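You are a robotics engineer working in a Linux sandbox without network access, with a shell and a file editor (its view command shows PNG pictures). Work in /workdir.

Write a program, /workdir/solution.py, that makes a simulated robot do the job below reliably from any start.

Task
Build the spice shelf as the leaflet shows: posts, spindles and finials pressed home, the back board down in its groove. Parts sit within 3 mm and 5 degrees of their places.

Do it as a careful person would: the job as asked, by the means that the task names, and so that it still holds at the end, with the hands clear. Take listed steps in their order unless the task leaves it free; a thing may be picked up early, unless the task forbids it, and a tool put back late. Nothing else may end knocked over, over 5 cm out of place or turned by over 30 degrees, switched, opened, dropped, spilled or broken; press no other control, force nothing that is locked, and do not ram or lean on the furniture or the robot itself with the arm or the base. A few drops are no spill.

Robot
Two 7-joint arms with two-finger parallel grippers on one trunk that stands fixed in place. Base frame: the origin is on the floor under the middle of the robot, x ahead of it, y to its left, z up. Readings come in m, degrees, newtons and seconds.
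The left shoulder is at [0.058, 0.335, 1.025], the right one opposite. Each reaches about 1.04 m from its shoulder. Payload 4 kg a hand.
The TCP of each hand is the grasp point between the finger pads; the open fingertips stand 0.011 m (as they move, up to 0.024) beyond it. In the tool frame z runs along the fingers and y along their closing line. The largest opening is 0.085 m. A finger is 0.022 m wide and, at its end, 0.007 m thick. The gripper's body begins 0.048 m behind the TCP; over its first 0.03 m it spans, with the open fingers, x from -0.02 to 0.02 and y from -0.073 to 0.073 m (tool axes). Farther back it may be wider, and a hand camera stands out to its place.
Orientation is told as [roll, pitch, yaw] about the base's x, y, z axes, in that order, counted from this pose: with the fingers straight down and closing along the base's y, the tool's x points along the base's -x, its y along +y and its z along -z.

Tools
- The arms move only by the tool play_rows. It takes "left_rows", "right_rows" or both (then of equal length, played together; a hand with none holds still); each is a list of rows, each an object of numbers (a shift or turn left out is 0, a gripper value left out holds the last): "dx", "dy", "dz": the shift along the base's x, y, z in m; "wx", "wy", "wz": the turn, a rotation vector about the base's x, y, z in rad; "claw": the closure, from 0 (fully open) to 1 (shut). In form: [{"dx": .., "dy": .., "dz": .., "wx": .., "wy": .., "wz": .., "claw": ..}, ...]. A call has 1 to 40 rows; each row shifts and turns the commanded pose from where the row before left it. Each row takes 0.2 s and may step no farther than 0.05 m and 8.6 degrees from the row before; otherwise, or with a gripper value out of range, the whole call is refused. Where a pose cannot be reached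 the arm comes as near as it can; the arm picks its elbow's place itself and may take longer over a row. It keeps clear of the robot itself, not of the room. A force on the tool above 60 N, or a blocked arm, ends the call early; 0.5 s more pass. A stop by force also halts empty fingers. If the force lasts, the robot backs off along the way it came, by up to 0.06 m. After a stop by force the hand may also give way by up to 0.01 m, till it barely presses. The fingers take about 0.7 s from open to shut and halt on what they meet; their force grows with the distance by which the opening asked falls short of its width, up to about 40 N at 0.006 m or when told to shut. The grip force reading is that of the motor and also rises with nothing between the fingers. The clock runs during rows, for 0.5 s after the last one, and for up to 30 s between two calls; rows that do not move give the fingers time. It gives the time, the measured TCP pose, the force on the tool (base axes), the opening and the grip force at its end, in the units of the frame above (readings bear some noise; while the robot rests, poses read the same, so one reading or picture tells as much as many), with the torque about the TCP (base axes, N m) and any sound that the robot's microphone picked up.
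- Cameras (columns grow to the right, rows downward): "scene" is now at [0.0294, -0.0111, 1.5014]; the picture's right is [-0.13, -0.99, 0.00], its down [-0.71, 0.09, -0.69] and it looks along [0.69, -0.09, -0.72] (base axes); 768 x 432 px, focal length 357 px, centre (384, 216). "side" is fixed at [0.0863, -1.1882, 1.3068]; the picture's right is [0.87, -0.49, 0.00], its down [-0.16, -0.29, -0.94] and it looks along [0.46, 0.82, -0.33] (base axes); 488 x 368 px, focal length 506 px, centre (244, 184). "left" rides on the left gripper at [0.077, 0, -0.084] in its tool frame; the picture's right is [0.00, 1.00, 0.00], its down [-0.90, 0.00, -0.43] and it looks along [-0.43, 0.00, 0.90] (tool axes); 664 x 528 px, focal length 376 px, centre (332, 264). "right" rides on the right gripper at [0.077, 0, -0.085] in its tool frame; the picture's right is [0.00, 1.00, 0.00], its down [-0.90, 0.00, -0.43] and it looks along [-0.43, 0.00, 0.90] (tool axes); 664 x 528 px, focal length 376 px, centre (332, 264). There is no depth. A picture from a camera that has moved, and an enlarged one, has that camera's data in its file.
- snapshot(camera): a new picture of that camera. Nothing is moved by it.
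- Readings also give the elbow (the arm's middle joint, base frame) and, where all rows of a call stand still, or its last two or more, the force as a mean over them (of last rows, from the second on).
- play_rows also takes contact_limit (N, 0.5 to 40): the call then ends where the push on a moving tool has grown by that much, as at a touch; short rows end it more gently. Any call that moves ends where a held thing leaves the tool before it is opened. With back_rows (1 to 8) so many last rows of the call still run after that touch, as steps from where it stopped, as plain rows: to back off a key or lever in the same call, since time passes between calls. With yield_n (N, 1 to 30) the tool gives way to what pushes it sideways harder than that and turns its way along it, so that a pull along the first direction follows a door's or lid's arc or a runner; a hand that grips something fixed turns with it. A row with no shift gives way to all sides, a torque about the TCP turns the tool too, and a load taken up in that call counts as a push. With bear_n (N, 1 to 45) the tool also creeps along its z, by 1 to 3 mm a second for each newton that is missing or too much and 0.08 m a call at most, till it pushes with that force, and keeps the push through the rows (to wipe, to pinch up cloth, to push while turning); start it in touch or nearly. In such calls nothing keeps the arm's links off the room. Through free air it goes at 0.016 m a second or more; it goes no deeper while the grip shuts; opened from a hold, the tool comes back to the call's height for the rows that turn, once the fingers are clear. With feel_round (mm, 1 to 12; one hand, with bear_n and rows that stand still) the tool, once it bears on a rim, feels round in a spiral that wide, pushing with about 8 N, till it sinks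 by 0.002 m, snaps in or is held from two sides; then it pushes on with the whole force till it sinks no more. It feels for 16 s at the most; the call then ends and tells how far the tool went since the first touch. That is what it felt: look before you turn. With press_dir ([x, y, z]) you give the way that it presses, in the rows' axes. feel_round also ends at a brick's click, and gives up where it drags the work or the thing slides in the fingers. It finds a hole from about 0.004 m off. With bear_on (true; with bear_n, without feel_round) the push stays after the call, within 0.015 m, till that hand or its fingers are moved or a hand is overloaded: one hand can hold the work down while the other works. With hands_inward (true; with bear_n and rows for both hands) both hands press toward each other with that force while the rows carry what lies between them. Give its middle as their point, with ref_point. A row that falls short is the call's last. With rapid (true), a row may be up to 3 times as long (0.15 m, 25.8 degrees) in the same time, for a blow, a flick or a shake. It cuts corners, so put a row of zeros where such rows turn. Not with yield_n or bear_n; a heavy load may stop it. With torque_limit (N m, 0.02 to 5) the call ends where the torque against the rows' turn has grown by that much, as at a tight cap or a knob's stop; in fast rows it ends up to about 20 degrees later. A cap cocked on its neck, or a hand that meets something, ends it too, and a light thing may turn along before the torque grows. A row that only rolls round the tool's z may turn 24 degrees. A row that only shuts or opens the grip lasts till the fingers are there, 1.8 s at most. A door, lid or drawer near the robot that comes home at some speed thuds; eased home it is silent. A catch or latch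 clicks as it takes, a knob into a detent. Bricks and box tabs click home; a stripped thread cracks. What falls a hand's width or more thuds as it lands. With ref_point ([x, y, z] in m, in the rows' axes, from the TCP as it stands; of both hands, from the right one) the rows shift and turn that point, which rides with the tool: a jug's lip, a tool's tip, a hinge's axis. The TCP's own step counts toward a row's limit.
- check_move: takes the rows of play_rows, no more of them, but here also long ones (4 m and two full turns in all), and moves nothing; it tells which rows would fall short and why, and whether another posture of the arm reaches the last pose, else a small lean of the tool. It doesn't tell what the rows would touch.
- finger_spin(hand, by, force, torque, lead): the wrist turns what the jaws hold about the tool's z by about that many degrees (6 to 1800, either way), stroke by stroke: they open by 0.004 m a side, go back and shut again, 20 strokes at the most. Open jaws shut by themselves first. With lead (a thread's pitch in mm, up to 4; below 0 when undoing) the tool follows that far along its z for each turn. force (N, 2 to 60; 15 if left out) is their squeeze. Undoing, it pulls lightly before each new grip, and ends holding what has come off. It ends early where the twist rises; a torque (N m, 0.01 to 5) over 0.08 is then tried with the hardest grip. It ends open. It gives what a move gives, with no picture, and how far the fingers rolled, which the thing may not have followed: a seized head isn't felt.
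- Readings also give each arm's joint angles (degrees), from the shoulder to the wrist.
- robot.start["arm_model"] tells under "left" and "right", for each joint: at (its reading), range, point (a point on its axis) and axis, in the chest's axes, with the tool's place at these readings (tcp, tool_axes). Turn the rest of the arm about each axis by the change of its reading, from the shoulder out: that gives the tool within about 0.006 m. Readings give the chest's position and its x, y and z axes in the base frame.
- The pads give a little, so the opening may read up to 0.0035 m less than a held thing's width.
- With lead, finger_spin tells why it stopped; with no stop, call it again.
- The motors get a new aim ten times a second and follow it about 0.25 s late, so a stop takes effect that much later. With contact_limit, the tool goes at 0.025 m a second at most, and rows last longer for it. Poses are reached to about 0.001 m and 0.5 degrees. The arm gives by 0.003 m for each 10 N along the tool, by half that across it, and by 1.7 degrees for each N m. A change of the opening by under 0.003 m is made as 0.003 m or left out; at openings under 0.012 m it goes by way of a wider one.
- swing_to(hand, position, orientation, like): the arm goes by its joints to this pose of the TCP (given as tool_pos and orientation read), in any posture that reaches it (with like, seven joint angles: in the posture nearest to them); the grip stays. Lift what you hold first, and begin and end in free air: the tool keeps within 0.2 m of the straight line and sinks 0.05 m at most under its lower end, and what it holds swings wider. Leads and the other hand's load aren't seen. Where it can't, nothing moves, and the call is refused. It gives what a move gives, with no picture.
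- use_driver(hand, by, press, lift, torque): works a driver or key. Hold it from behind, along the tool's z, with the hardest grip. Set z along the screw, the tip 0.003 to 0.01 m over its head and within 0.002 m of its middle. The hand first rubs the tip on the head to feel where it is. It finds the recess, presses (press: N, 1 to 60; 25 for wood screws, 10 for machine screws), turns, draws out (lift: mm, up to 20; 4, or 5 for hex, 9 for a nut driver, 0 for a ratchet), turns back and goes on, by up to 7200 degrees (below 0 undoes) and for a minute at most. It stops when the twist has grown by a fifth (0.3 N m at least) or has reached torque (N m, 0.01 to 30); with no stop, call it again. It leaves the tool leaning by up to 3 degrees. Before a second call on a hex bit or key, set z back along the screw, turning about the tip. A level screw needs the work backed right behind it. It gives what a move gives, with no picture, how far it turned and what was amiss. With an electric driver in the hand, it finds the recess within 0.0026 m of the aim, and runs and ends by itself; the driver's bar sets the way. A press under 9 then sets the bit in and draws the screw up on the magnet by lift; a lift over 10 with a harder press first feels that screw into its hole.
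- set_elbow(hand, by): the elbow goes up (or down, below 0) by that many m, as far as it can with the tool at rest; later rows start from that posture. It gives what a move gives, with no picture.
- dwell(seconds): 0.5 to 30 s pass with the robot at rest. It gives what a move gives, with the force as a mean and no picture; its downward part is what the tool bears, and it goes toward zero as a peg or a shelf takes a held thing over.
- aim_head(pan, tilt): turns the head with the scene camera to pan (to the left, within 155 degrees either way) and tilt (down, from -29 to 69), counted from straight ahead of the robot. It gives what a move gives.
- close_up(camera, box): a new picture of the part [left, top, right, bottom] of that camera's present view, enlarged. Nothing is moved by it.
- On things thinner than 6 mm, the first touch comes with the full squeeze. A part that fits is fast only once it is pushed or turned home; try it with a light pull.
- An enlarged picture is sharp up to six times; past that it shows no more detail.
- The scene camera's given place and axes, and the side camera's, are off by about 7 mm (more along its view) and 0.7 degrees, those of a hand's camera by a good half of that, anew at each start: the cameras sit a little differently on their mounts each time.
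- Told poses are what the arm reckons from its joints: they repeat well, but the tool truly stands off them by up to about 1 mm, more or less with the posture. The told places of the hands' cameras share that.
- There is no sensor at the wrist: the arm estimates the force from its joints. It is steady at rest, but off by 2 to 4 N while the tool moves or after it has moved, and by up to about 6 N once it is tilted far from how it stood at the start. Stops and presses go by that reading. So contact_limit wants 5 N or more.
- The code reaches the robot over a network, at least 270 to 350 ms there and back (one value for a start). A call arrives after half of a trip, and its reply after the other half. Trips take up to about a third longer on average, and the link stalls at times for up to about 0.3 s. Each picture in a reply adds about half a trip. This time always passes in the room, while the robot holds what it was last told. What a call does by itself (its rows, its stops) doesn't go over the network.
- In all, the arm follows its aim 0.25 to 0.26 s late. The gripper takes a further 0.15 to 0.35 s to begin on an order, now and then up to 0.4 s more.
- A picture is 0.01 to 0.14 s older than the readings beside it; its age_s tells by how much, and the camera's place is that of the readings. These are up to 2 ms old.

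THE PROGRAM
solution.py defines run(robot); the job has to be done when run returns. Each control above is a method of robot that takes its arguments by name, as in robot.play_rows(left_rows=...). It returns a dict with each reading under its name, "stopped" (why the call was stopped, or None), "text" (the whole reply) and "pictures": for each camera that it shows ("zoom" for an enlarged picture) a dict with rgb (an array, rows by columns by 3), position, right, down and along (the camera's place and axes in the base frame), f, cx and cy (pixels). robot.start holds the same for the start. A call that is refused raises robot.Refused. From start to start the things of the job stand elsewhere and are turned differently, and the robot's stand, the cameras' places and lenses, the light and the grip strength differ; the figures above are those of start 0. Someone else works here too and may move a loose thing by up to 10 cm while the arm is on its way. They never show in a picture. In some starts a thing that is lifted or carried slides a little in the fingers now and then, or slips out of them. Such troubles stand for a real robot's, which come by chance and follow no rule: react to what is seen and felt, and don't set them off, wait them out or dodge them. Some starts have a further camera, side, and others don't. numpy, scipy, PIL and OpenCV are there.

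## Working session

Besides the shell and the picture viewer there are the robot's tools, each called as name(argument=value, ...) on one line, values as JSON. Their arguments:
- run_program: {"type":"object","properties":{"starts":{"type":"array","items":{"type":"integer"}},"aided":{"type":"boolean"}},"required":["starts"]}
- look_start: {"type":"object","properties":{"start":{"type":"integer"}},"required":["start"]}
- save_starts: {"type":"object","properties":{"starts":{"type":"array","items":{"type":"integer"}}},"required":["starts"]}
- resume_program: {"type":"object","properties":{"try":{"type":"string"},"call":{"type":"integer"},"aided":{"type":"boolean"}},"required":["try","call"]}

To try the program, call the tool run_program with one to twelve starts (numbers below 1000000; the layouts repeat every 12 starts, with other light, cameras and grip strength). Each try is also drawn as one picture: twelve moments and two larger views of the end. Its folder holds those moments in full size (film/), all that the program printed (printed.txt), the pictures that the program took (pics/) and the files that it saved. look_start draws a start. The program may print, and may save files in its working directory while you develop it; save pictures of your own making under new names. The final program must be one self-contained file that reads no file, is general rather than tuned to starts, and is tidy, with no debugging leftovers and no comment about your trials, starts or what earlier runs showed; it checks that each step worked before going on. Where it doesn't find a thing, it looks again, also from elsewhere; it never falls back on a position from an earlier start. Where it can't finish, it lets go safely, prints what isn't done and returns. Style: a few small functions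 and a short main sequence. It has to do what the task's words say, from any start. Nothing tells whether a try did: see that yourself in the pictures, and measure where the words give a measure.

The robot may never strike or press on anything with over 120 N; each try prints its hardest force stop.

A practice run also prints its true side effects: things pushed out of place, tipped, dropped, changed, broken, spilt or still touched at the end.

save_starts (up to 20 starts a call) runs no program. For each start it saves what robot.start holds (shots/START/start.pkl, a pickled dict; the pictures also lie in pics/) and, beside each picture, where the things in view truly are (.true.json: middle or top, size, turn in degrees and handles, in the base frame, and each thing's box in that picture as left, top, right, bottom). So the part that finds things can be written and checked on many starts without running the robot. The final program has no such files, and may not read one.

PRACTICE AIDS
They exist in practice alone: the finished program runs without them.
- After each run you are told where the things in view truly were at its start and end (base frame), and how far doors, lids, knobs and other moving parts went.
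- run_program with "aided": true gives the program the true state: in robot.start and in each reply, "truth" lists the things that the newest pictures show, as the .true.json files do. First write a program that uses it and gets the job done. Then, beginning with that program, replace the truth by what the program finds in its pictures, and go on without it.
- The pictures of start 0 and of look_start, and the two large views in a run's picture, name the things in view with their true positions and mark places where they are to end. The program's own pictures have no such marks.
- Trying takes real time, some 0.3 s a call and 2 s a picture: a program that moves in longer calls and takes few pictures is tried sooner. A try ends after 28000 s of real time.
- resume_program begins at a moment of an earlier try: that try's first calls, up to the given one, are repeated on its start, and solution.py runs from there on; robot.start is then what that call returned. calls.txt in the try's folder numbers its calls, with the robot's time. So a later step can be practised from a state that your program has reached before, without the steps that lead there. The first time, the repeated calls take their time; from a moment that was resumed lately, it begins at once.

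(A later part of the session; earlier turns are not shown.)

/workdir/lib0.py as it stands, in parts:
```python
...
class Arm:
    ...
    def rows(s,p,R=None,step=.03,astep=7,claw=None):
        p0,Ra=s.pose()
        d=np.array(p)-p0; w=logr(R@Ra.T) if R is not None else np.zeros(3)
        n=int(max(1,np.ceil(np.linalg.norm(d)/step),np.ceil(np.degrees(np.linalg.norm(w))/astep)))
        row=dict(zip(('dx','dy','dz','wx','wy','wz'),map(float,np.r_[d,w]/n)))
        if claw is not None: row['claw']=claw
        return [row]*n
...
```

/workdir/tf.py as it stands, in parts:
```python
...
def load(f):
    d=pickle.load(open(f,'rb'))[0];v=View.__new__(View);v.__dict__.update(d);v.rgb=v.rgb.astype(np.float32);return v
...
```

View /tmp/m808.png

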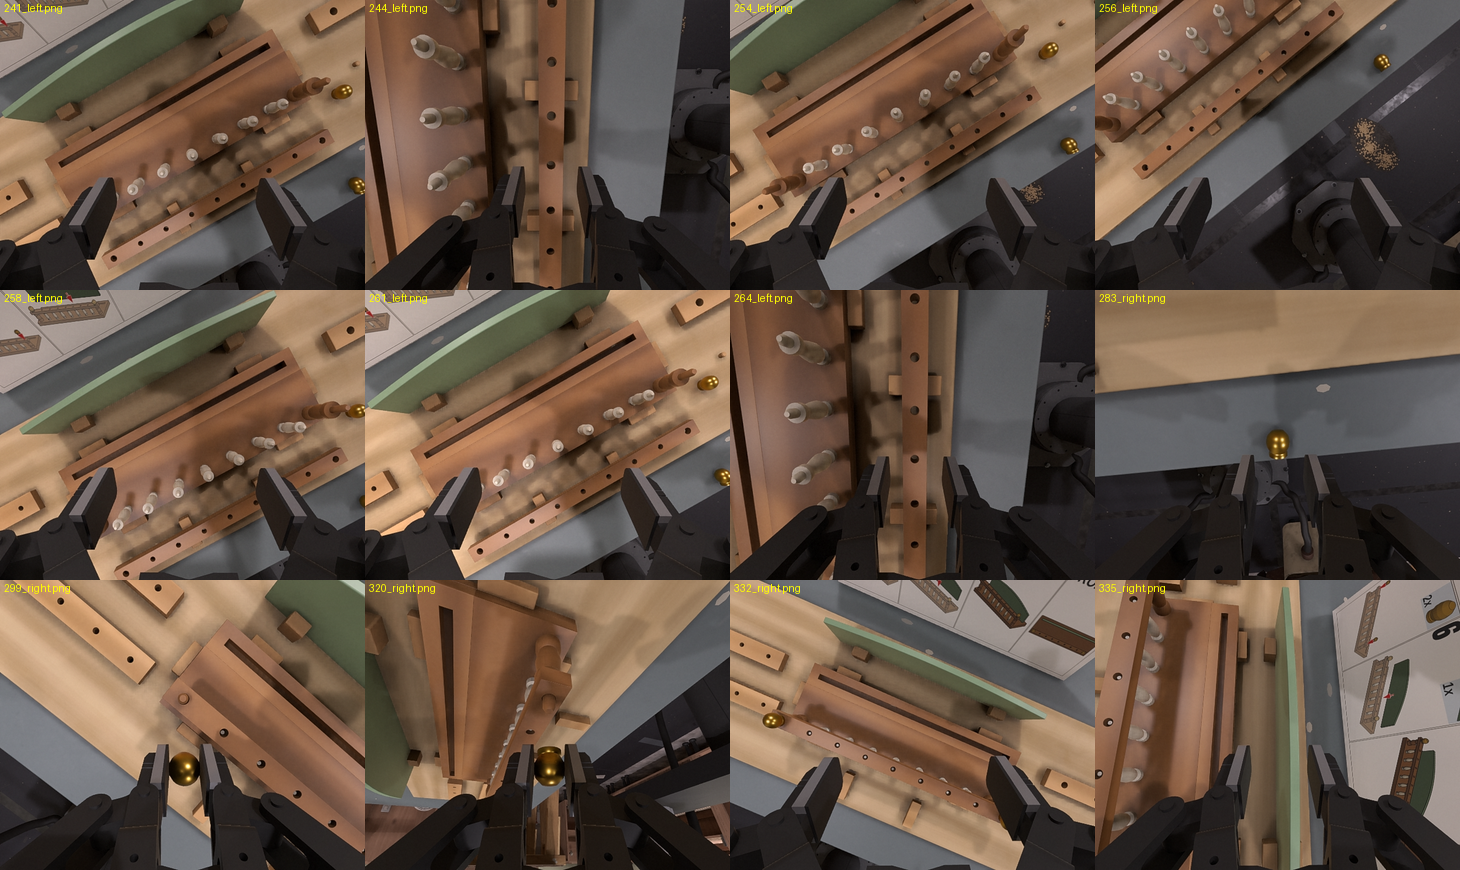

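run_program(starts=[4812,5113,6014,7215,8416,9617,20818,31219,42020,53221,64422,75623])

```text
start 4812: the program ran to its end; ended at 850 s after 365 calls; force stops 0; side effects: none; picture: runs/034_start4812/film.png
truly, at the start (base frame, m): gallery rail middle [0.605, -0.13, 0.77], turned -90.0 degrees; arched back board middle [0.825, -0.13, 0.796], turned -90.0 degrees; turned spindle middle [0.675, 0.24, 0.786], turned -90.0 degrees; turned spindle middle [0.675, 0.194, 0.786], turned -90.0 degrees; turned spindle middle [0.675, 0.148, 0.786], turned -90.0 degrees; turned spindle middle [0.675, 0.102, 0.786], turned -90.0 degrees; turned spindle middle [0.75, 0.217, 0.786], turned -90.0 degrees; turned spindle middle [0.75, 0.171, 0.786], turned -90.0 degrees; turned spindle middle [0.75, 0.125, 0.786], turned -90.0 degrees; corner post middle [0.77, -0.358, 0.762], turned 177.0 degrees; brass finial middle [0.685, -0.37, 0.763], turned -143.0 degrees; corner post middle [0.825, -0.482, 0.762], turned -111.0 degrees; brass finial middle [0.511, -0.237, 0.75], turned 35.0 degrees; oak shelf board middle [0.715, -0.13, 0.761], turned -90.0 degrees; shelf kit board middle [0.715, -0.13, 0.756], turned -90.0 degrees; water bottle middle [0.581, 0.914, 1.046], turned 20.0 degrees
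truly, at the end (base frame, m): gallery rail middle [0.678, -0.13, 0.821], turned -90.0 degrees; arched back board middle [0.754, -0.129, 0.804], turned -90.0 degrees; turned spindle middle [0.678, -0.009, 0.793], turned -25.0 degrees; turned spindle middle [0.678, -0.129, 0.793], turned -152.0 degrees; turned spindle middle [0.678, -0.209, 0.793], turned -151.0 degrees; turned spindle middle [0.678, -0.249, 0.793], turned 180.0 degrees; turned spindle middle [0.678, -0.049, 0.793], turned -120.0 degrees; turned spindle middle [0.678, -0.089, 0.793], turned -139.0 degrees; turned spindle middle [0.678, -0.169, 0.793], turned -140.0 degrees; corner post middle [0.678, 0.033, 0.799], turned -82.0 degrees; brass finial middle [0.678, -0.291, 0.839], turned -144.0 degrees; corner post middle [0.678, -0.291, 0.799], turned -135.0 degrees; brass finial middle [0.678, 0.033, 0.839], turned 127.0 degrees
truly, parts that move: laser bracket slides from 0 (shut) to 160 (open) mm: -0 at the start, -0 to -0 on the way, -0 at the end
The post has slipped out of the fingers.
The spindle has slipped out of the fingers.
The spindle has slipped out of the fingers.
The shelf is built.

start 5113: the program ran to its end; ended at 692 s after 307 calls; force stops 0; side effects: none; picture: runs/034_start5113/film.png
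truly, at the start (base frame, m): gallery rail middle [0.605, -0.03, 0.77], turned -90.0 degrees; arched back board middle [0.825, -0.03, 0.796], turned -90.0 degrees; turned spindle middle [0.675, 0.34, 0.786], turned -90.0 degrees; turned spindle middle [0.675, 0.294, 0.786], turned -90.0 degrees; turned spindle middle [0.675, 0.248, 0.786], turned -90.0 degrees; turned spindle middle [0.675, 0.202, 0.786], turned -90.0 degrees; turned spindle middle [0.75, 0.317, 0.786], turned -90.0 degrees; turned spindle middle [0.75, 0.271, 0.786], turned -90.0 degrees; turned spindle middle [0.75, 0.225, 0.786], turned -90.0 degrees; corner post middle [0.788, -0.261, 0.762], turned -67.0 degrees; brass finial middle [0.58, -0.295, 0.763], turned -64.0 degrees; corner post middle [0.831, -0.405, 0.762], turned 158.0 degrees; brass finial middle [0.73, -0.253, 0.763], turned 152.0 degrees; oak shelf board middle [0.715, -0.03, 0.761], turned -90.0 degrees; shelf kit board middle [0.715, -0.03, 0.756], turned -90.0 degrees
truly, at the end (base frame, m): gallery rail middle [0.678, -0.03, 0.821], turned -90.0 degrees; arched back board middle [0.754, -0.029, 0.804], turned -90.0 degrees; turned spindle middle [0.678, 0.05, 0.793], turned -149.0 degrees; turned spindle middle [0.678, -0.03, 0.793], turned -160.0 degrees; turned spindle middle [0.678, -0.11, 0.793], turned -152.0 degrees; turned spindle middle [0.678, -0.15, 0.793], turned 180.0 degrees; turned spindle middle [0.678, 0.09, 0.793], turned -160.0 degrees; turned spindle middle [0.678, 0.01, 0.793], turned -160.0 degrees; turned spindle middle [0.678, -0.07, 0.793], turned -160.0 degrees; corner post middle [0.678, 0.132, 0.799], turned 175.0 degrees; brass finial middle [0.678, 0.132, 0.839], turned -30.0 degrees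; corner post middle [0.678, -0.191, 0.799], turned 111.0 degrees; brass finial middle [0.678, -0.191, 0.839], turned -155.0 degrees; lettered mug middle [0.44, 0.995, 0.978], turned -38.0 degrees
truly, parts that move: laser bracket slides from 0 (shut) to 160 (open) mm: -0 at the start, -0 to -0 on the way, -0 at the end
The shelf is built.

start 6014: the program ran to its end; ended at 1138 s after 465 calls; force stops 0; side effects: none; picture: runs/034_start6014/film.png
truly, at the start (base frame, m): gallery rail middle [0.605, -0.03, 0.77], turned -90.0 degrees; arched back board middle [0.825, -0.03, 0.796], turned -90.0 degrees; turned spindle middle [0.675, 0.34, 0.786], turned -90.0 degrees; turned spindle middle [0.675, 0.294, 0.786], turned -90.0 degrees; turned spindle middle [0.675, 0.248, 0.786], turned -90.0 degrees; turned spindle middle [0.675, 0.202, 0.786], turned -90.0 degrees; turned spindle middle [0.75, 0.317, 0.786], turned -90.0 degrees; turned spindle middle [0.75, 0.271, 0.786], turned -90.0 degrees; turned spindle middle [0.75, 0.225, 0.786], turned -90.0 degrees; corner post middle [0.737, -0.248, 0.762], turned 45.0 degrees; brass finial middle [0.517, -0.315, 0.75], turned -88.0 degrees; corner post middle [0.773, -0.434, 0.762], turned 141.0 degrees; brass finial middle [0.613, -0.292, 0.763], turned -148.0 degrees
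truly, at the end (base frame, m): gallery rail middle [0.678, -0.029, 0.821], turned -90.0 degrees; arched back board middle [0.754, -0.029, 0.804], turned -90.0 degrees; turned spindle middle [0.678, 0.051, 0.793], turned -166.0 degrees; turned spindle middle [0.678, -0.029, 0.793], turned -161.0 degrees; turned spindle middle [0.678, -0.109, 0.793], turned -152.0 degrees; turned spindle middle [0.678, -0.149, 0.793], turned 176.0 degrees; turned spindle middle [0.678, 0.091, 0.793], turned -155.0 degrees; turned spindle middle [0.678, 0.011, 0.793], turned -135.0 degrees; turned spindle middle [0.678, -0.069, 0.793], turned -166.0 degrees; corner post middle [0.678, 0.133, 0.799], turned 157.0 degrees; brass finial middle [0.678, 0.133, 0.839], turned -45.0 degrees; corner post middle [0.678, -0.191, 0.799], turned -13.0 degrees; brass finial middle [0.678, -0.191, 0.839], turned -137.0 degrees; lettered mug middle [0.44, 0.995, 0.978], turned -38.0 degrees
truly, parts that move: laser bracket slides from 0 (shut) to 160 (open) mm: -0 at the start, -0 to -0 on the way, -0 at the end
The spindle has slipped out of the fingers.
The spindle has slipped out of the fingers.
The spindle has slipped out of the fingers.
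The shelf is built.

start 7215: the program ran to its end; ended at 797 s after 339 calls; force stops 0; side effects: none; picture: runs/034_start7215/film.png
truly, at the start (base frame, m): gallery rail middle [0.605, -0.03, 0.77], turned -90.0 degrees; arched back board middle [0.825, -0.03, 0.796], turned -90.0 degrees; turned spindle middle [0.675, 0.34, 0.786], turned -90.0 degrees; turned spindle middle [0.675, 0.294, 0.786], turned -90.0 degrees; turned spindle middle [0.675, 0.248, 0.786], turned -90.0 degrees; turned spindle middle [0.675, 0.202, 0.786], turned -90.0 degrees; turned spindle middle [0.75, 0.317, 0.786], turned -90.0 degrees; turned spindle middle [0.75, 0.271, 0.786], turned -90.0 degrees; turned spindle middle [0.75, 0.225, 0.786], turned -90.0 degrees; corner post middle [0.773, -0.259, 0.762], turned 31.0 degrees; brass finial middle [0.592, -0.266, 0.763], turned -162.0 degrees; corner post middle [0.788, -0.389, 0.762], turned 91.0 degrees; brass finial middle [0.703, -0.298, 0.763], turned 18.0 degrees; oak shelf board middle [0.715, -0.03, 0.761], turned -90.0 degrees; shelf kit board middle [0.715, -0.03, 0.756], turned -90.0 degrees
truly, at the end (base frame, m): gallery rail middle [0.677, -0.03, 0.821], turned -90.0 degrees; arched back board middle [0.753, -0.029, 0.804], turned -90.0 degrees; turned spindle middle [0.677, 0.051, 0.793], turned -151.0 degrees; turned spindle middle [0.677, -0.029, 0.793], turned -160.0 degrees; turned spindle middle [0.677, -0.109, 0.793], turned -150.0 degrees; turned spindle middle [0.677, -0.149, 0.793], turned 179.0 degrees; turned spindle middle [0.677, 0.091, 0.793], turned -160.0 degrees; turned spindle middle [0.677, 0.011, 0.793], turned -160.0 degrees; turned spindle middle [0.677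, -0.069, 0.793], turned -160.0 degrees; corner post middle [0.677, 0.133, 0.799], turned -95.0 degrees; brass finial middle [0.677, 0.133, 0.839], turned 54.0 degrees; corner post middle [0.677, -0.191, 0.799], turned 55.0 degrees; brass finial middle [0.677, -0.191, 0.839], turned 20.0 degrees
truly, parts that move: laser bracket slides from 0 (shut) to 160 (open) mm: -0 at the start, -0 to -0 on the way, -0 at the end
The post has slipped out of the fingers.
The finial has slipped out of the fingers.
The shelf is built.

start 8416: the program ran to its end; ended at 646 s after 288 calls; force stops 0; side effects: none; picture: runs/034_start8416/film.png
truly, at the start (base frame, m): gallery rail middle [0.605, -0.03, 0.77], turned -90.0 degrees; arched back board middle [0.825, -0.03, 0.796], turned -90.0 degrees; turned spindle middle [0.675, 0.34, 0.786], turned -90.0 degrees; turned spindle middle [0.675, 0.294, 0.786], turned -90.0 degrees; turned spindle middle [0.675, 0.248, 0.786], turned -90.0 degrees; turned spindle middle [0.675, 0.202, 0.786], turned -90.0 degrees; turned spindle middle [0.75, 0.317, 0.786], turned -90.0 degrees; turned spindle middle [0.75, 0.271, 0.786], turned -90.0 degrees; turned spindle middle [0.75, 0.225, 0.786], turned -90.0 degrees; corner post middle [0.842, -0.239, 0.762], turned 142.0 degrees; brass finial middle [0.514, -0.22, 0.75], turned 90.0 degrees; corner post middle [0.785, -0.429, 0.762], turned 4.0 degrees; brass finial middle [0.646, -0.257, 0.763], turned 108.0 degrees; oak shelf board middle [0.715, -0.03, 0.761], turned -90.0 degrees; shelf kit board middle [0.715, -0.03, 0.756], turned -90.0 degrees
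truly, at the end (base frame, m): gallery rail middle [0.678, -0.029, 0.821], turned -90.0 degrees; arched back board middle [0.754, -0.029, 0.804], turned -90.0 degrees; turned spindle middle [0.678, 0.051, 0.793], turned -150.0 degrees; turned spindle middle [0.678, -0.029, 0.793], turned -160.0 degrees; turned spindle middle [0.678, -0.109, 0.793], turned -152.0 degrees; turned spindle middle [0.678, -0.149, 0.793], turned 178.0 degrees; turned spindle middle [0.678, 0.091, 0.793], turned -161.0 degrees; turned spindle middle [0.678, 0.011, 0.793], turned -160.0 degrees; turned spindle middle [0.678, -0.069, 0.793], turned -161.0 degrees; corner post middle [0.678, 0.133, 0.799], turned 159.0 degrees; brass finial middle [0.678, -0.191, 0.839], turned 156.0 degrees; corner post middle [0.678, -0.191, 0.799], turned 177.0 degrees; brass finial middle [0.678, 0.133, 0.839], turned 146.0 degrees; lettered mug middle [0.44, 0.995, 0.978], turned -38.0 degrees
The shelf is built.

start 9617: the program ran to its end; ended at 599 s after 274 calls; force stops 0; side effects: none; picture: runs/034_start9617/film.png
truly, at the start (base frame, m): gallery rail middle [0.52, 0.406, 0.77], turned -45.0 degrees; arched back board middle [0.675, 0.562, 0.796], turned -45.0 degrees; turned spindle middle [0.308, 0.718, 0.786], turned -45.0 degrees; turned spindle middle [0.34, 0.685, 0.786], turned -45.0 degrees; turned spindle middle [0.373, 0.653, 0.786], turned -45.0 degrees; turned spindle middle [0.405, 0.62, 0.786], turned -45.0 degrees; turned spindle middle [0.377, 0.754, 0.786], turned -45.0 degrees; turned spindle middle [0.41, 0.722, 0.786], turned -45.0 degrees; turned spindle middle [0.442, 0.689, 0.786], turned -45.0 degrees; corner post middle [0.856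, 0.369, 0.762], turned 122.0 degrees; brass finial middle [0.692, 0.235, 0.763], turned 135.0 degrees; corner post middle [0.905, 0.345, 0.762], turned -154.0 degrees; brass finial middle [0.718, 0.315, 0.763], turned 54.0 degrees; oak shelf board middle [0.598, 0.484, 0.761], turned -45.0 degrees; shelf kit board middle [0.598, 0.484, 0.756], turned -45.0 degrees
truly, at the end (base frame, m): gallery rail middle [0.572, 0.458, 0.821], turned -45.0 degrees; arched back board middle [0.624, 0.512, 0.804], turned -45.0 degrees; turned spindle middle [0.514, 0.514, 0.793], turned -118.0 degrees; turned spindle middle [0.571, 0.458, 0.793], turned -145.0 degrees; turned spindle middle [0.628, 0.402, 0.793], turned -147.0 degrees; turned spindle middle [0.656, 0.373, 0.793], turned -64.0 degrees; turned spindle middle [0.486, 0.543, 0.793], turned -117.0 degrees; turned spindle middle [0.543, 0.486, 0.793], turned -148.0 degrees; turned spindle middle [0.599, 0.43, 0.793], turned -62.0 degrees; corner post middle [0.456, 0.572, 0.799], turned 71.0 degrees; brass finial middle [0.456, 0.572, 0.839], turned 176.0 degrees; corner post middle [0.686, 0.344, 0.799], turned -100.0 degrees; brass finial middle [0.686, 0.344, 0.839], turned 81.0 degrees; oak shelf board middle [0.598, 0.485, 0.761], turned -45.0 degrees; shelf kit board middle [0.598, 0.484, 0.756], turned -45.0 degrees
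The shelf is built.

start 20818: the program ran to its end; ended at 782 s after 335 calls; force stops 0; side effects: none; picture: runs/034_start20818/film.png
truly, at the start (base frame, m): gallery rail middle [0.605, -0.03, 0.77], turned -90.0 degrees; arched back board middle [0.825, -0.03, 0.796], turned -90.0 degrees; turned spindle middle [0.675, 0.34, 0.786], turned -90.0 degrees; turned spindle middle [0.675, 0.294, 0.786], turned -90.0 degrees; turned spindle middle [0.675, 0.248, 0.786], turned -90.0 degrees; turned spindle middle [0.675, 0.202, 0.786], turned -90.0 degrees; turned spindle middle [0.75, 0.317, 0.786], turned -90.0 degrees; turned spindle middle [0.75, 0.271, 0.786], turned -90.0 degrees; turned spindle middle [0.75, 0.225, 0.786], turned -90.0 degrees; corner post middle [0.739, -0.259, 0.762], turned 30.0 degrees; brass finial middle [0.576, -0.281, 0.763], turned 103.0 degrees; corner post middle [0.814, -0.345, 0.762], turned 154.0 degrees; brass finial middle [0.633, -0.299, 0.763], turned -27.0 degrees; oak shelf board middle [0.715, -0.03, 0.761], turned -90.0 degrees
truly, at the end (base frame, m): gallery rail middle [0.678, -0.029, 0.821], turned -90.0 degrees; arched back board middle [0.754, -0.029, 0.804], turned -90.0 degrees; turned spindle middle [0.678, 0.051, 0.793], turned -149.0 degrees; turned spindle middle [0.678, -0.029, 0.793], turned -160.0 degrees; turned spindle middle [0.678, -0.109, 0.793], turned -152.0 degrees; turned spindle middle [0.678, -0.149, 0.793], turned 176.0 degrees; turned spindle middle [0.678, 0.091, 0.793], turned -159.0 degrees; turned spindle middle [0.678, 0.011, 0.793], turned 173.0 degrees; turned spindle middle [0.678, -0.069, 0.793], turned -161.0 degrees; corner post middle [0.678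, 0.133, 0.799], turned -94.0 degrees; brass finial middle [0.678, -0.191, 0.839], turned 111.0 degrees; corner post middle [0.678, -0.191, 0.799], turned -133.0 degrees; brass finial middle [0.678, 0.133, 0.839], turned 5.0 degrees; lettered mug middle [0.44, 0.995, 0.978], turned -38.0 degrees
truly, parts that move: laser bracket slides from 0 (shut) to 160 (open) mm: -0 at the start, -0 to -0 on the way, -0 at the end
The spindle has slipped out of the fingers.
The shelf is built.

start 31219: the program ran to its end; ended at 628 s after 282 calls; force stops 0; side effects: none; picture: runs/034_start31219/film.png
truly, at the start (base frame, m): gallery rail middle [0.52, 0.406, 0.77], turned -45.0 degrees; arched back board middle [0.675, 0.562, 0.796], turned -45.0 degrees; turned spindle middle [0.308, 0.718, 0.786], turned -45.0 degrees; turned spindle middle [0.34, 0.685, 0.786], turned -45.0 degrees; turned spindle middle [0.373, 0.653, 0.786], turned -45.0 degrees; turned spindle middle [0.405, 0.62, 0.786], turned -45.0 degrees; turned spindle middle [0.377, 0.754, 0.786], turned -45.0 degrees; turned spindle middle [0.41, 0.722, 0.786], turned -45.0 degrees; turned spindle middle [0.442, 0.689, 0.786], turned -45.0 degrees; corner post middle [0.845, 0.38, 0.762], turned -149.0 degrees; brass finial middle [0.695, 0.269, 0.763], turned 133.0 degrees; corner post middle [0.926, 0.263, 0.762], turned -149.0 degrees; brass finial middle [0.691, 0.21, 0.763], turned -1.0 degrees; oak shelf board middle [0.598, 0.484, 0.761], turned -45.0 degrees; shelf kit board middle [0.598, 0.484, 0.756], turned -45.0 degrees
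truly, at the end (base frame, m): gallery rail middle [0.572, 0.458, 0.821], turned -45.0 degrees; arched back board middle [0.624, 0.512, 0.804], turned -45.0 degrees; turned spindle middle [0.514, 0.515, 0.793], turned -117.0 degrees; turned spindle middle [0.571, 0.458, 0.793], turned -147.0 degrees; turned spindle middle [0.628, 0.402, 0.793], turned -147.0 degrees; turned spindle middle [0.656, 0.373, 0.793], turned -65.0 degrees; turned spindle middle [0.486, 0.543, 0.793], turned -115.0 degrees; turned spindle middle [0.543, 0.486, 0.793], turned -147.0 degrees; turned spindle middle [0.599, 0.43, 0.793], turned -64.0 degrees; corner post middle [0.456, 0.572, 0.799], turned 34.0 degrees; brass finial middle [0.456, 0.572, 0.839], turned -173.0 degrees; corner post middle [0.686, 0.344, 0.799], turned -142.0 degrees; brass finial middle [0.686, 0.344, 0.839], turned 12.0 degrees; oak shelf board middle [0.598, 0.485, 0.761], turned -45.0 degrees; shelf kit board middle [0.598, 0.484, 0.756], turned -45.0 degrees
The shelf is built.

start 42020: the program ran to its end; ended at 940 s after 396 calls; force stops 0; side effects: none; picture: runs/034_start42020/film.png
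truly, at the start (base frame, m): gallery rail middle [0.605, -0.08, 0.77], turned -90.0 degrees; arched back board middle [0.825, -0.08, 0.796], turned -90.0 degrees; turned spindle middle [0.675, 0.29, 0.786], turned -90.0 degrees; turned spindle middle [0.675, 0.244, 0.786], turned -90.0 degrees; turned spindle middle [0.675, 0.198, 0.786], turned -90.0 degrees; turned spindle middle [0.675, 0.152, 0.786], turned -90.0 degrees; turned spindle middle [0.75, 0.267, 0.786], turned -90.0 degrees; turned spindle middle [0.75, 0.221, 0.786], turned -90.0 degrees; turned spindle middle [0.75, 0.175, 0.786], turned -90.0 degrees; corner post middle [0.84, -0.38, 0.762], turned 162.0 degrees; brass finial middle [0.597, -0.281, 0.763], turned -70.0 degrees; corner post middle [0.807, -0.411, 0.762], turned -127.0 degrees; brass finial middle [0.705, -0.315, 0.763], turned -178.0 degrees; oak shelf board middle [0.715, -0.08, 0.761], turned -90.0 degrees; shelf kit board middle [0.715, -0.08, 0.756], turned -90.0 degrees
truly, at the end (base frame, m): gallery rail middle [0.678, -0.079, 0.821], turned -90.0 degrees; arched back board middle [0.753, -0.079, 0.804], turned -90.0 degrees; turned spindle middle [0.677, 0.0, 0.793], turned -130.0 degrees; turned spindle middle [0.678, -0.08, 0.793], turned -160.0 degrees; turned spindle middle [0.678, -0.16, 0.793], turned -152.0 degrees; turned spindle middle [0.678, -0.2, 0.793], turned 175.0 degrees; turned spindle middle [0.677, 0.04, 0.793], turned -147.0 degrees; turned spindle middle [0.677, -0.04, 0.793], turned -160.0 degrees; turned spindle middle [0.678, -0.12, 0.793], turned -146.0 degrees; corner post middle [0.677, 0.082, 0.799], turned -59.0 degrees; brass finial middle [0.677, 0.082, 0.839], turned -34.0 degrees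; corner post middle [0.678, -0.242, 0.799], turned 84.0 degrees; brass finial middle [0.678, -0.242, 0.839], turned -171.0 degrees; lettered mug middle [0.44, 0.945, 0.978], turned -38.0 degrees
The post has slipped out of the fingers.
The spindle has slipped out of the fingers.
The shelf is built.

start 53221: the program ran to its end; ended at 726 s after 323 calls; force stops 0; side effects: none; picture: runs/034_start53221/film.png
truly, at the start (base frame, m): gallery rail middle [0.605, -0.03, 0.77], turned -90.0 degrees; arched back board middle [0.825, -0.03, 0.796], turned -90.0 degrees; turned spindle middle [0.675, 0.34, 0.786], turned -90.0 degrees; turned spindle middle [0.675, 0.294, 0.786], turned -90.0 degrees; turned spindle middle [0.675, 0.248, 0.786], turned -90.0 degrees; turned spindle middle [0.675, 0.202, 0.786], turned -90.0 degrees; turned spindle middle [0.75, 0.317, 0.786], turned -90.0 degrees; turned spindle middle [0.75, 0.271, 0.786], turned -90.0 degrees; turned spindle middle [0.75, 0.225, 0.786], turned -90.0 degrees; corner post middle [0.788, -0.261, 0.762], turned -67.0 degrees; brass finial middle [0.58, -0.295, 0.763], turned -64.0 degrees; corner post middle [0.831, -0.405, 0.762], turned 158.0 degrees; brass finial middle [0.73, -0.253, 0.763], turned 152.0 degrees; oak shelf board middle [0.715, -0.03, 0.761], turned -90.0 degrees; shelf kit board middle [0.715, -0.03, 0.756], turned -90.0 degrees
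truly, at the end (base frame, m): gallery rail middle [0.678, -0.03, 0.821], turned -90.0 degrees; arched back board middle [0.753, -0.029, 0.804], turned -90.0 degrees; turned spindle middle [0.678, 0.051, 0.793], turned -150.0 degrees; turned spindle middle [0.678, -0.029, 0.793], turned -159.0 degrees; turned spindle middle [0.678, -0.109, 0.793], turned -152.0 degrees; turned spindle middle [0.678, -0.149, 0.793], turned 177.0 degrees; turned spindle middle [0.678, 0.091, 0.793], turned -160.0 degrees; turned spindle middle [0.678, 0.011, 0.793], turned -160.0 degrees; turned spindle middle [0.678, -0.069, 0.793], turned -159.0 degrees; corner post middle [0.678, 0.133, 0.799], turned 172.0 degrees; brass finial middle [0.678, 0.133, 0.839], turned -35.0 degrees; corner post middle [0.678, -0.191, 0.799], turned 112.0 degrees; brass finial middle [0.678, -0.191, 0.839], turned -154.0 degrees; lettered mug middle [0.44, 0.995, 0.978], turned -38.0 degrees
truly, parts that move: laser bracket slides from 0 (shut) to 160 (open) mm: -0 at the start, -0 to -0 on the way, -0 at the end
The shelf is built.

start 64422: the program ran to its end; ended at 720 s after 310 calls; force stops 0; side effects: none; picture: runs/034_start64422/film.png
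truly, at the start (base frame, m): gallery rail middle [0.605, 0.02, 0.77], turned -90.0 degrees; arched back board middle [0.825, 0.02, 0.796], turned -90.0 degrees; turned spindle middle [0.675, 0.39, 0.786], turned -90.0 degrees; turned spindle middle [0.675, 0.344, 0.786], turned -90.0 degrees; turned spindle middle [0.675, 0.298, 0.786], turned -90.0 degrees; turned spindle middle [0.675, 0.252, 0.786], turned -90.0 degrees; turned spindle middle [0.75, 0.367, 0.786], turned -90.0 degrees; turned spindle middle [0.75, 0.321, 0.786], turned -90.0 degrees; turned spindle middle [0.75, 0.275, 0.786], turned -90.0 degrees; corner post middle [0.84, -0.182, 0.762], turned -32.0 degrees; brass finial middle [0.584, -0.2, 0.763], turned -177.0 degrees; corner post middle [0.761, -0.362, 0.762], turned 52.0 degrees; brass finial middle [0.622, -0.21, 0.763], turned 71.0 degrees; oak shelf board middle [0.715, 0.02, 0.761], turned -90.0 degrees; shelf kit board middle [0.715, 0.02, 0.756], turned -90.0 degrees
truly, at the end (base frame, m): gallery rail middle [0.677, 0.02, 0.821], turned -90.0 degrees; arched back board middle [0.753, 0.021, 0.804], turned -90.0 degrees; turned spindle middle [0.677, 0.1, 0.793], turned -150.0 degrees; turned spindle middle [0.677, 0.02, 0.793], turned -160.0 degrees; turned spindle middle [0.678, -0.06, 0.793], turned -160.0 degrees; turned spindle middle [0.678, -0.1, 0.793], turned -140.0 degrees; turned spindle middle [0.677, 0.14, 0.793], turned -160.0 degrees; turned spindle middle [0.677, 0.06, 0.793], turned -160.0 degrees; turned spindle middle [0.677, -0.02, 0.793], turned -161.0 degrees; corner post middle [0.677, 0.182, 0.799], turned -154.0 degrees; brass finial middle [0.677, 0.182, 0.839], turned -146.0 degrees; corner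 post middle [0.678, -0.142, 0.799], turned 96.0 degrees; brass finial middle [0.678, -0.142, 0.839], turned 83.0 degrees
The shelf is built.

start 75623: the program ran to its end; ended at 755 s after 333 calls; force stops 0; side effects: none; picture: runs/034_start75623/film.png
truly, at the start (base frame, m): gallery rail middle [0.605, -0.03, 0.77], turned -90.0 degrees; arched back board middle [0.825, -0.03, 0.796], turned -90.0 degrees; turned spindle middle [0.675, 0.34, 0.786], turned -90.0 degrees; turned spindle middle [0.675, 0.294, 0.786], turned -90.0 degrees; turned spindle middle [0.675, 0.248, 0.786], turned -90.0 degrees; turned spindle middle [0.675, 0.202, 0.786], turned -90.0 degrees; turned spindle middle [0.75, 0.317, 0.786], turned -90.0 degrees; turned spindle middle [0.75, 0.271, 0.786], turned -90.0 degrees; turned spindle middle [0.75, 0.225, 0.786], turned -90.0 degrees; corner post middle [0.798, -0.221, 0.762], turned -112.0 degrees; brass finial middle [0.597, -0.288, 0.763], turned 7.0 degrees; corner post middle [0.768, -0.416, 0.762], turned 6.0 degrees; brass finial middle [0.619, -0.242, 0.763], turned -147.0 degrees; oak shelf board middle [0.715, -0.03, 0.761], turned -90.0 degrees; shelf kit board middle [0.715, -0.03, 0.756], turned -90.0 degrees
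truly, at the end (base frame, m): gallery rail middle [0.678, -0.03, 0.821], turned -90.0 degrees; arched back board middle [0.754, -0.029, 0.804], turned -90.0 degrees; turned spindle middle [0.678, 0.051, 0.793], turned -150.0 degrees; turned spindle middle [0.678, -0.029, 0.793], turned -160.0 degrees; turned spindle middle [0.678, -0.109, 0.793], turned -152.0 degrees; turned spindle middle [0.678, -0.149, 0.793], turned 178.0 degrees; turned spindle middle [0.678, 0.091, 0.793], turned -160.0 degrees; turned spindle middle [0.678, 0.011, 0.793], turned -160.0 degrees; turned spindle middle [0.678, -0.069, 0.793], turned -159.0 degrees; corner post middle [0.678, 0.133, 0.799], turned -130.0 degrees; brass finial middle [0.678, -0.191, 0.839], turned 11.0 degrees; corner post middle [0.678, -0.191, 0.799], turned 54.0 degrees; brass finial middle [0.678, 0.133, 0.839], turned -116.0 degrees; lettered mug middle [0.44, 0.995, 0.978], turned -38.0 degrees
The shelf is built.
```

```bash
cd /workdir
for s in 4812 6014 7215 20818 42020; do echo $s $(ls runs/034_start$s/pics | grep png | tail -9); done
python3 - <<'E'
import glob,json,numpy as np
from PIL import Image, ImageDraw
out=[]
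for s in (4812,6014,20818,42020,7215,5113):
    fs=sorted(glob.glob(f'/workdir/runs/034_start{s}/pics/*.png'))
    im=Image.open(fs[-1]).convert('RGB').crop((0,0,340,528)).resize((476,739),Image.LANCZOS)
    ImageDraw.Draw(im).text((4,2),f'{s} '+fs[-1].split('/')[-1],fill=(255,255,0)); out.append(im)
W=Image.new('RGB',(476*3,739*2))
for i,im in enumerate(out): W.paste(im,((i%3)*476,(i//3)*739))
W.save('/tmp/rows.png')
E
```

```text
4812 315_right.png 329_right.png 332_right.png 350_right.png 355_right.png 371_right.png 376_right.png 390_right.png 393_right.png
6014 407_right.png 425_right.png 435_right.png 441_right.png 463_left.png 476_right.png 481_right.png 495_right.png 498_right.png
7215 296_left.png 305_left.png 310_right.png 321_left.png 327_left.png 342_right.png 347_right.png 360_right.png 364_right.png
20818 309_left.png 313_left.png 315_left.png 318_left.png 323_left.png 338_right.png 343_right.png 357_right.png 360_right.png
42020 334_left.png 352_left.png 357_left.png 372_left.png 388_right.png 393_right.png 409_right.png 421_right.png 424_right.png
```

View /tmp/rows.png

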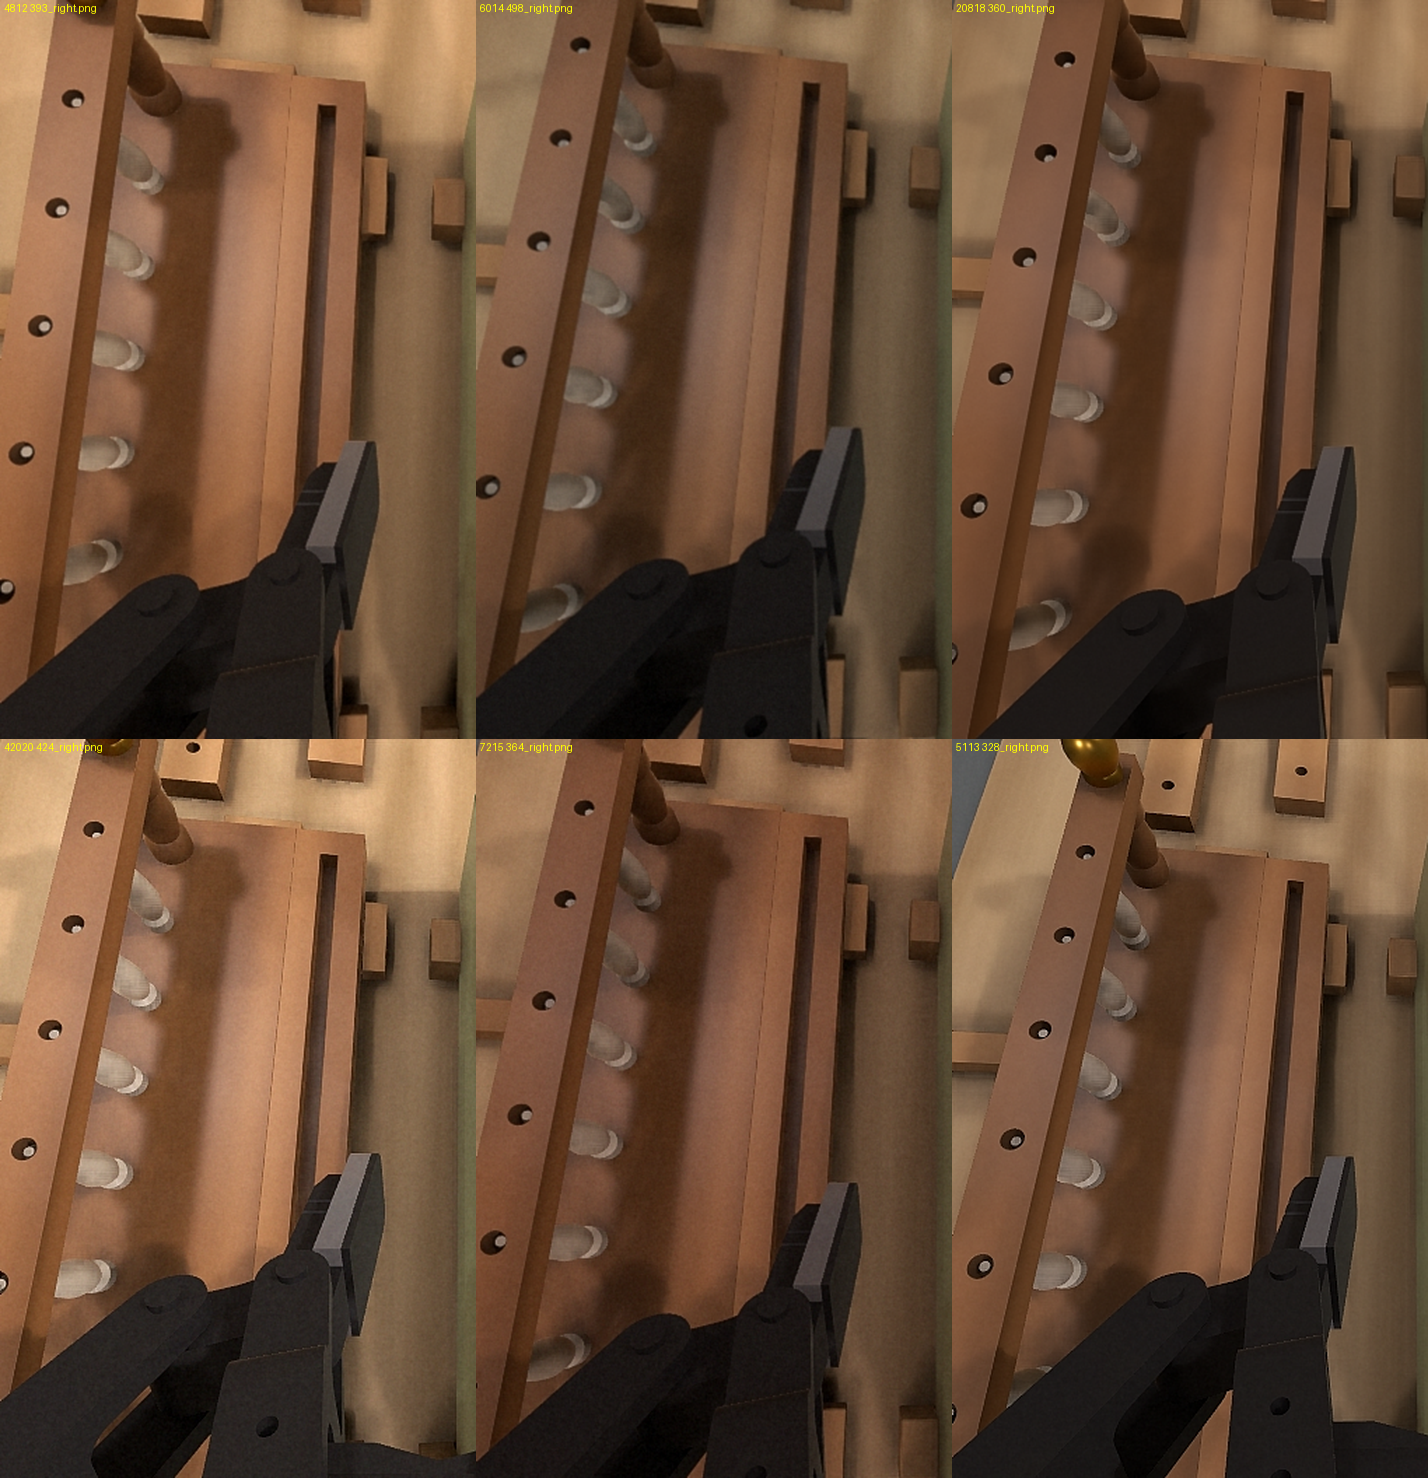

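```bash
cd /workdir && python3 - <<'E'
import glob,json,numpy as np
from PIL import Image, ImageDraw
ky={4812:-0.13,6014:-0.03,20818:-0.03,42020:-0.08}
rows=[]
for s,y0 in ky.items():
    row=[]
    for Y in (-0.04,-0.08,-0.12):
        p=np.array([0.6775,y0+Y,0.793]); best=[]
        fs=sorted(glob.glob(f'runs/034_start{s}/pics/*.png'))
        for f in fs[-9:]:
            c=json.load(open(f[:-4]+'.json'))
            c=c.get('camera',c) if isinstance(c.get('camera',None),dict) else c
            d=p-np.array(c['position']); z=d@c['along']
            u,v=c['cx']+c['f']*(d@c['right'])/z, c['cy']+c['f']*(d@c['down'])/z
            if 40<u<624 and 40<v<330:
                best.append((np.hypot(*d[:2])/np.linalg.norm(d)/z*(abs(d[0])/np.hypot(*d[:2])),f,u,v,z))
        for _,f,u,v,z in sorted(best)[::-1][:2]:
            r=376*0.04/z
            im=Image.open(f).convert('RGB').crop((int(u-r),int(v-r),int(u+r),int(v+r))).resize((250,250),Image.LANCZOS)
            ImageDraw.Draw(im).text((4,2),f'{s} Y={Y} '+f.split('/')[-1],fill=(255,255,0)); row.append(im)
    rows.append(row)
W=Image.new('RGB',(1500,1000))
for j,row in enumerate(rows):
    for i,im in enumerate(row): W.paste(im,(i*250,j*250))
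W.save('/tmp/ends.png')
E
```

```text
(no output)
```

View /tmp/ends.png

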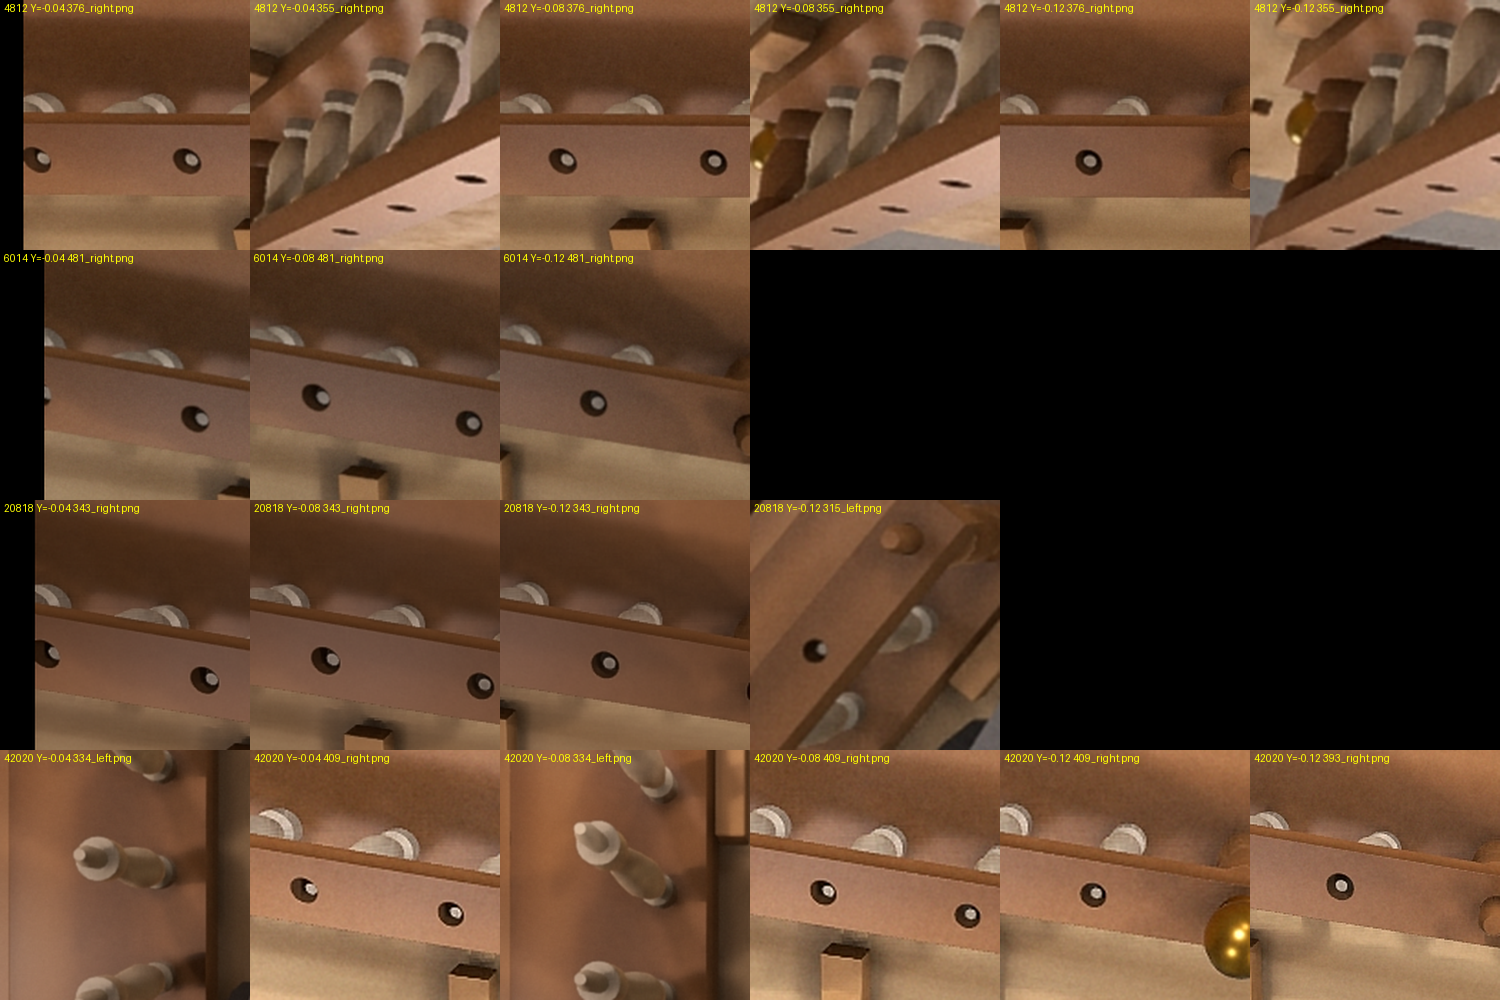

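View /workdir/runs/034_start6014/film.png

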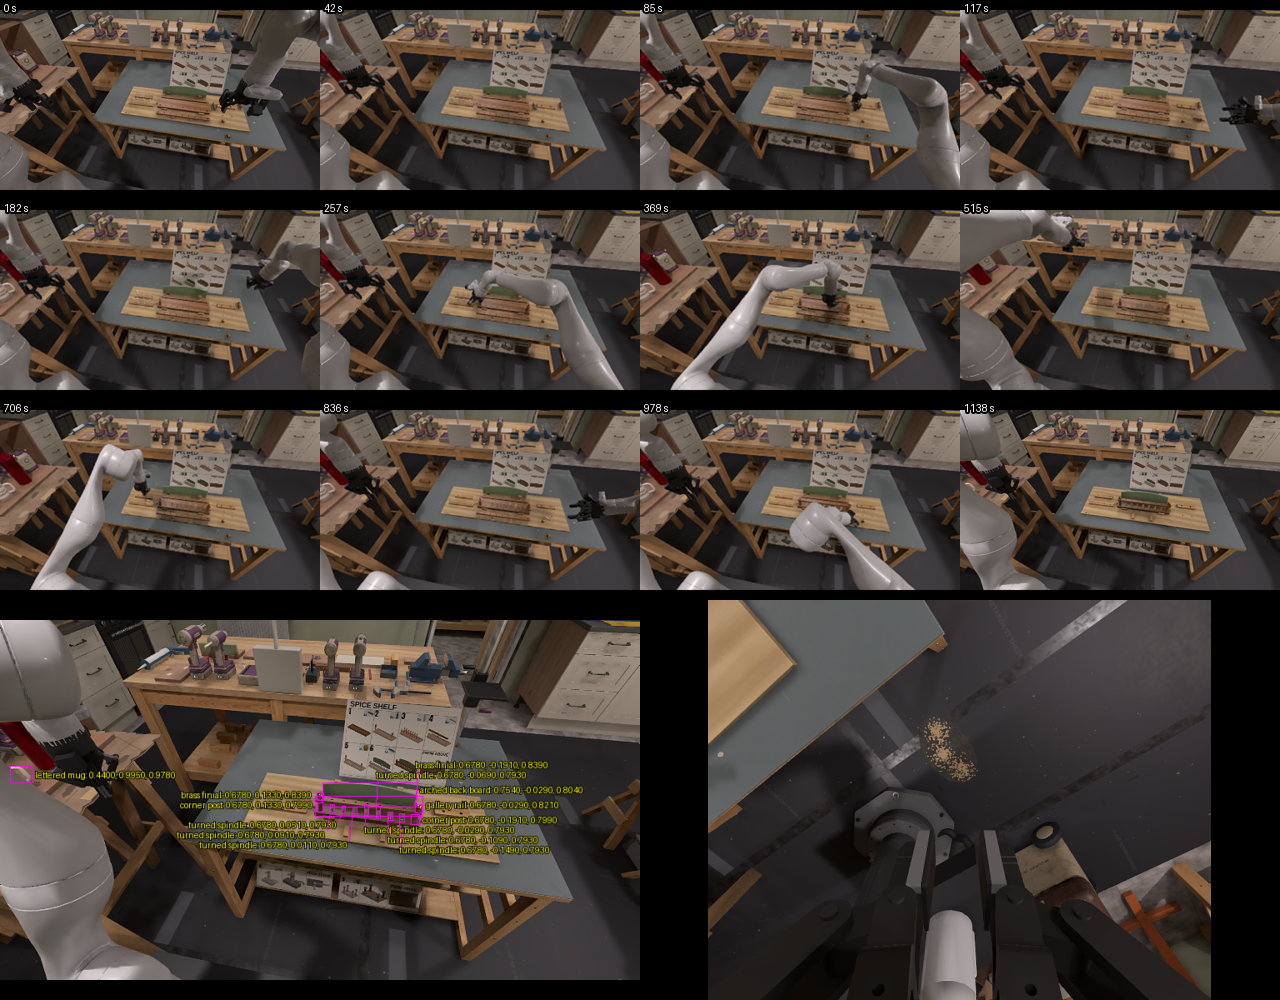

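```bash
cd /workdir && md5sum solution.py runs/033_start800/solution.py runs/034_start6014/solution.py && grep -n -E "open\(|pickle|truth|imwrite|np\.save|np\.load" solution.py; grep -c slipped runs/03[34]_start*/printed.txt | grep -v ':0'; cat runs/03[34]_start*/printed.txt | sort | uniq -c
```

```text
de28a35d66b1ed1cd5e5b9639df415b4  solution.py
de28a35d66b1ed1cd5e5b9639df415b4  runs/033_start800/solution.py
de28a35d66b1ed1cd5e5b9639df415b4  runs/034_start6014/solution.py
runs/033_start808/printed.txt:1
runs/034_start20818/printed.txt:1
runs/034_start42020/printed.txt:2
runs/034_start4812/printed.txt:3
runs/034_start6014/printed.txt:3
runs/034_start7215/printed.txt:2
      1 The finial has slipped out of the fingers.
      3 The post has slipped out of the fingers.
      1 The rail has slipped out of the fingers.
     24 The shelf is built.
      7 The spindle has slipped out of the fingers.
```

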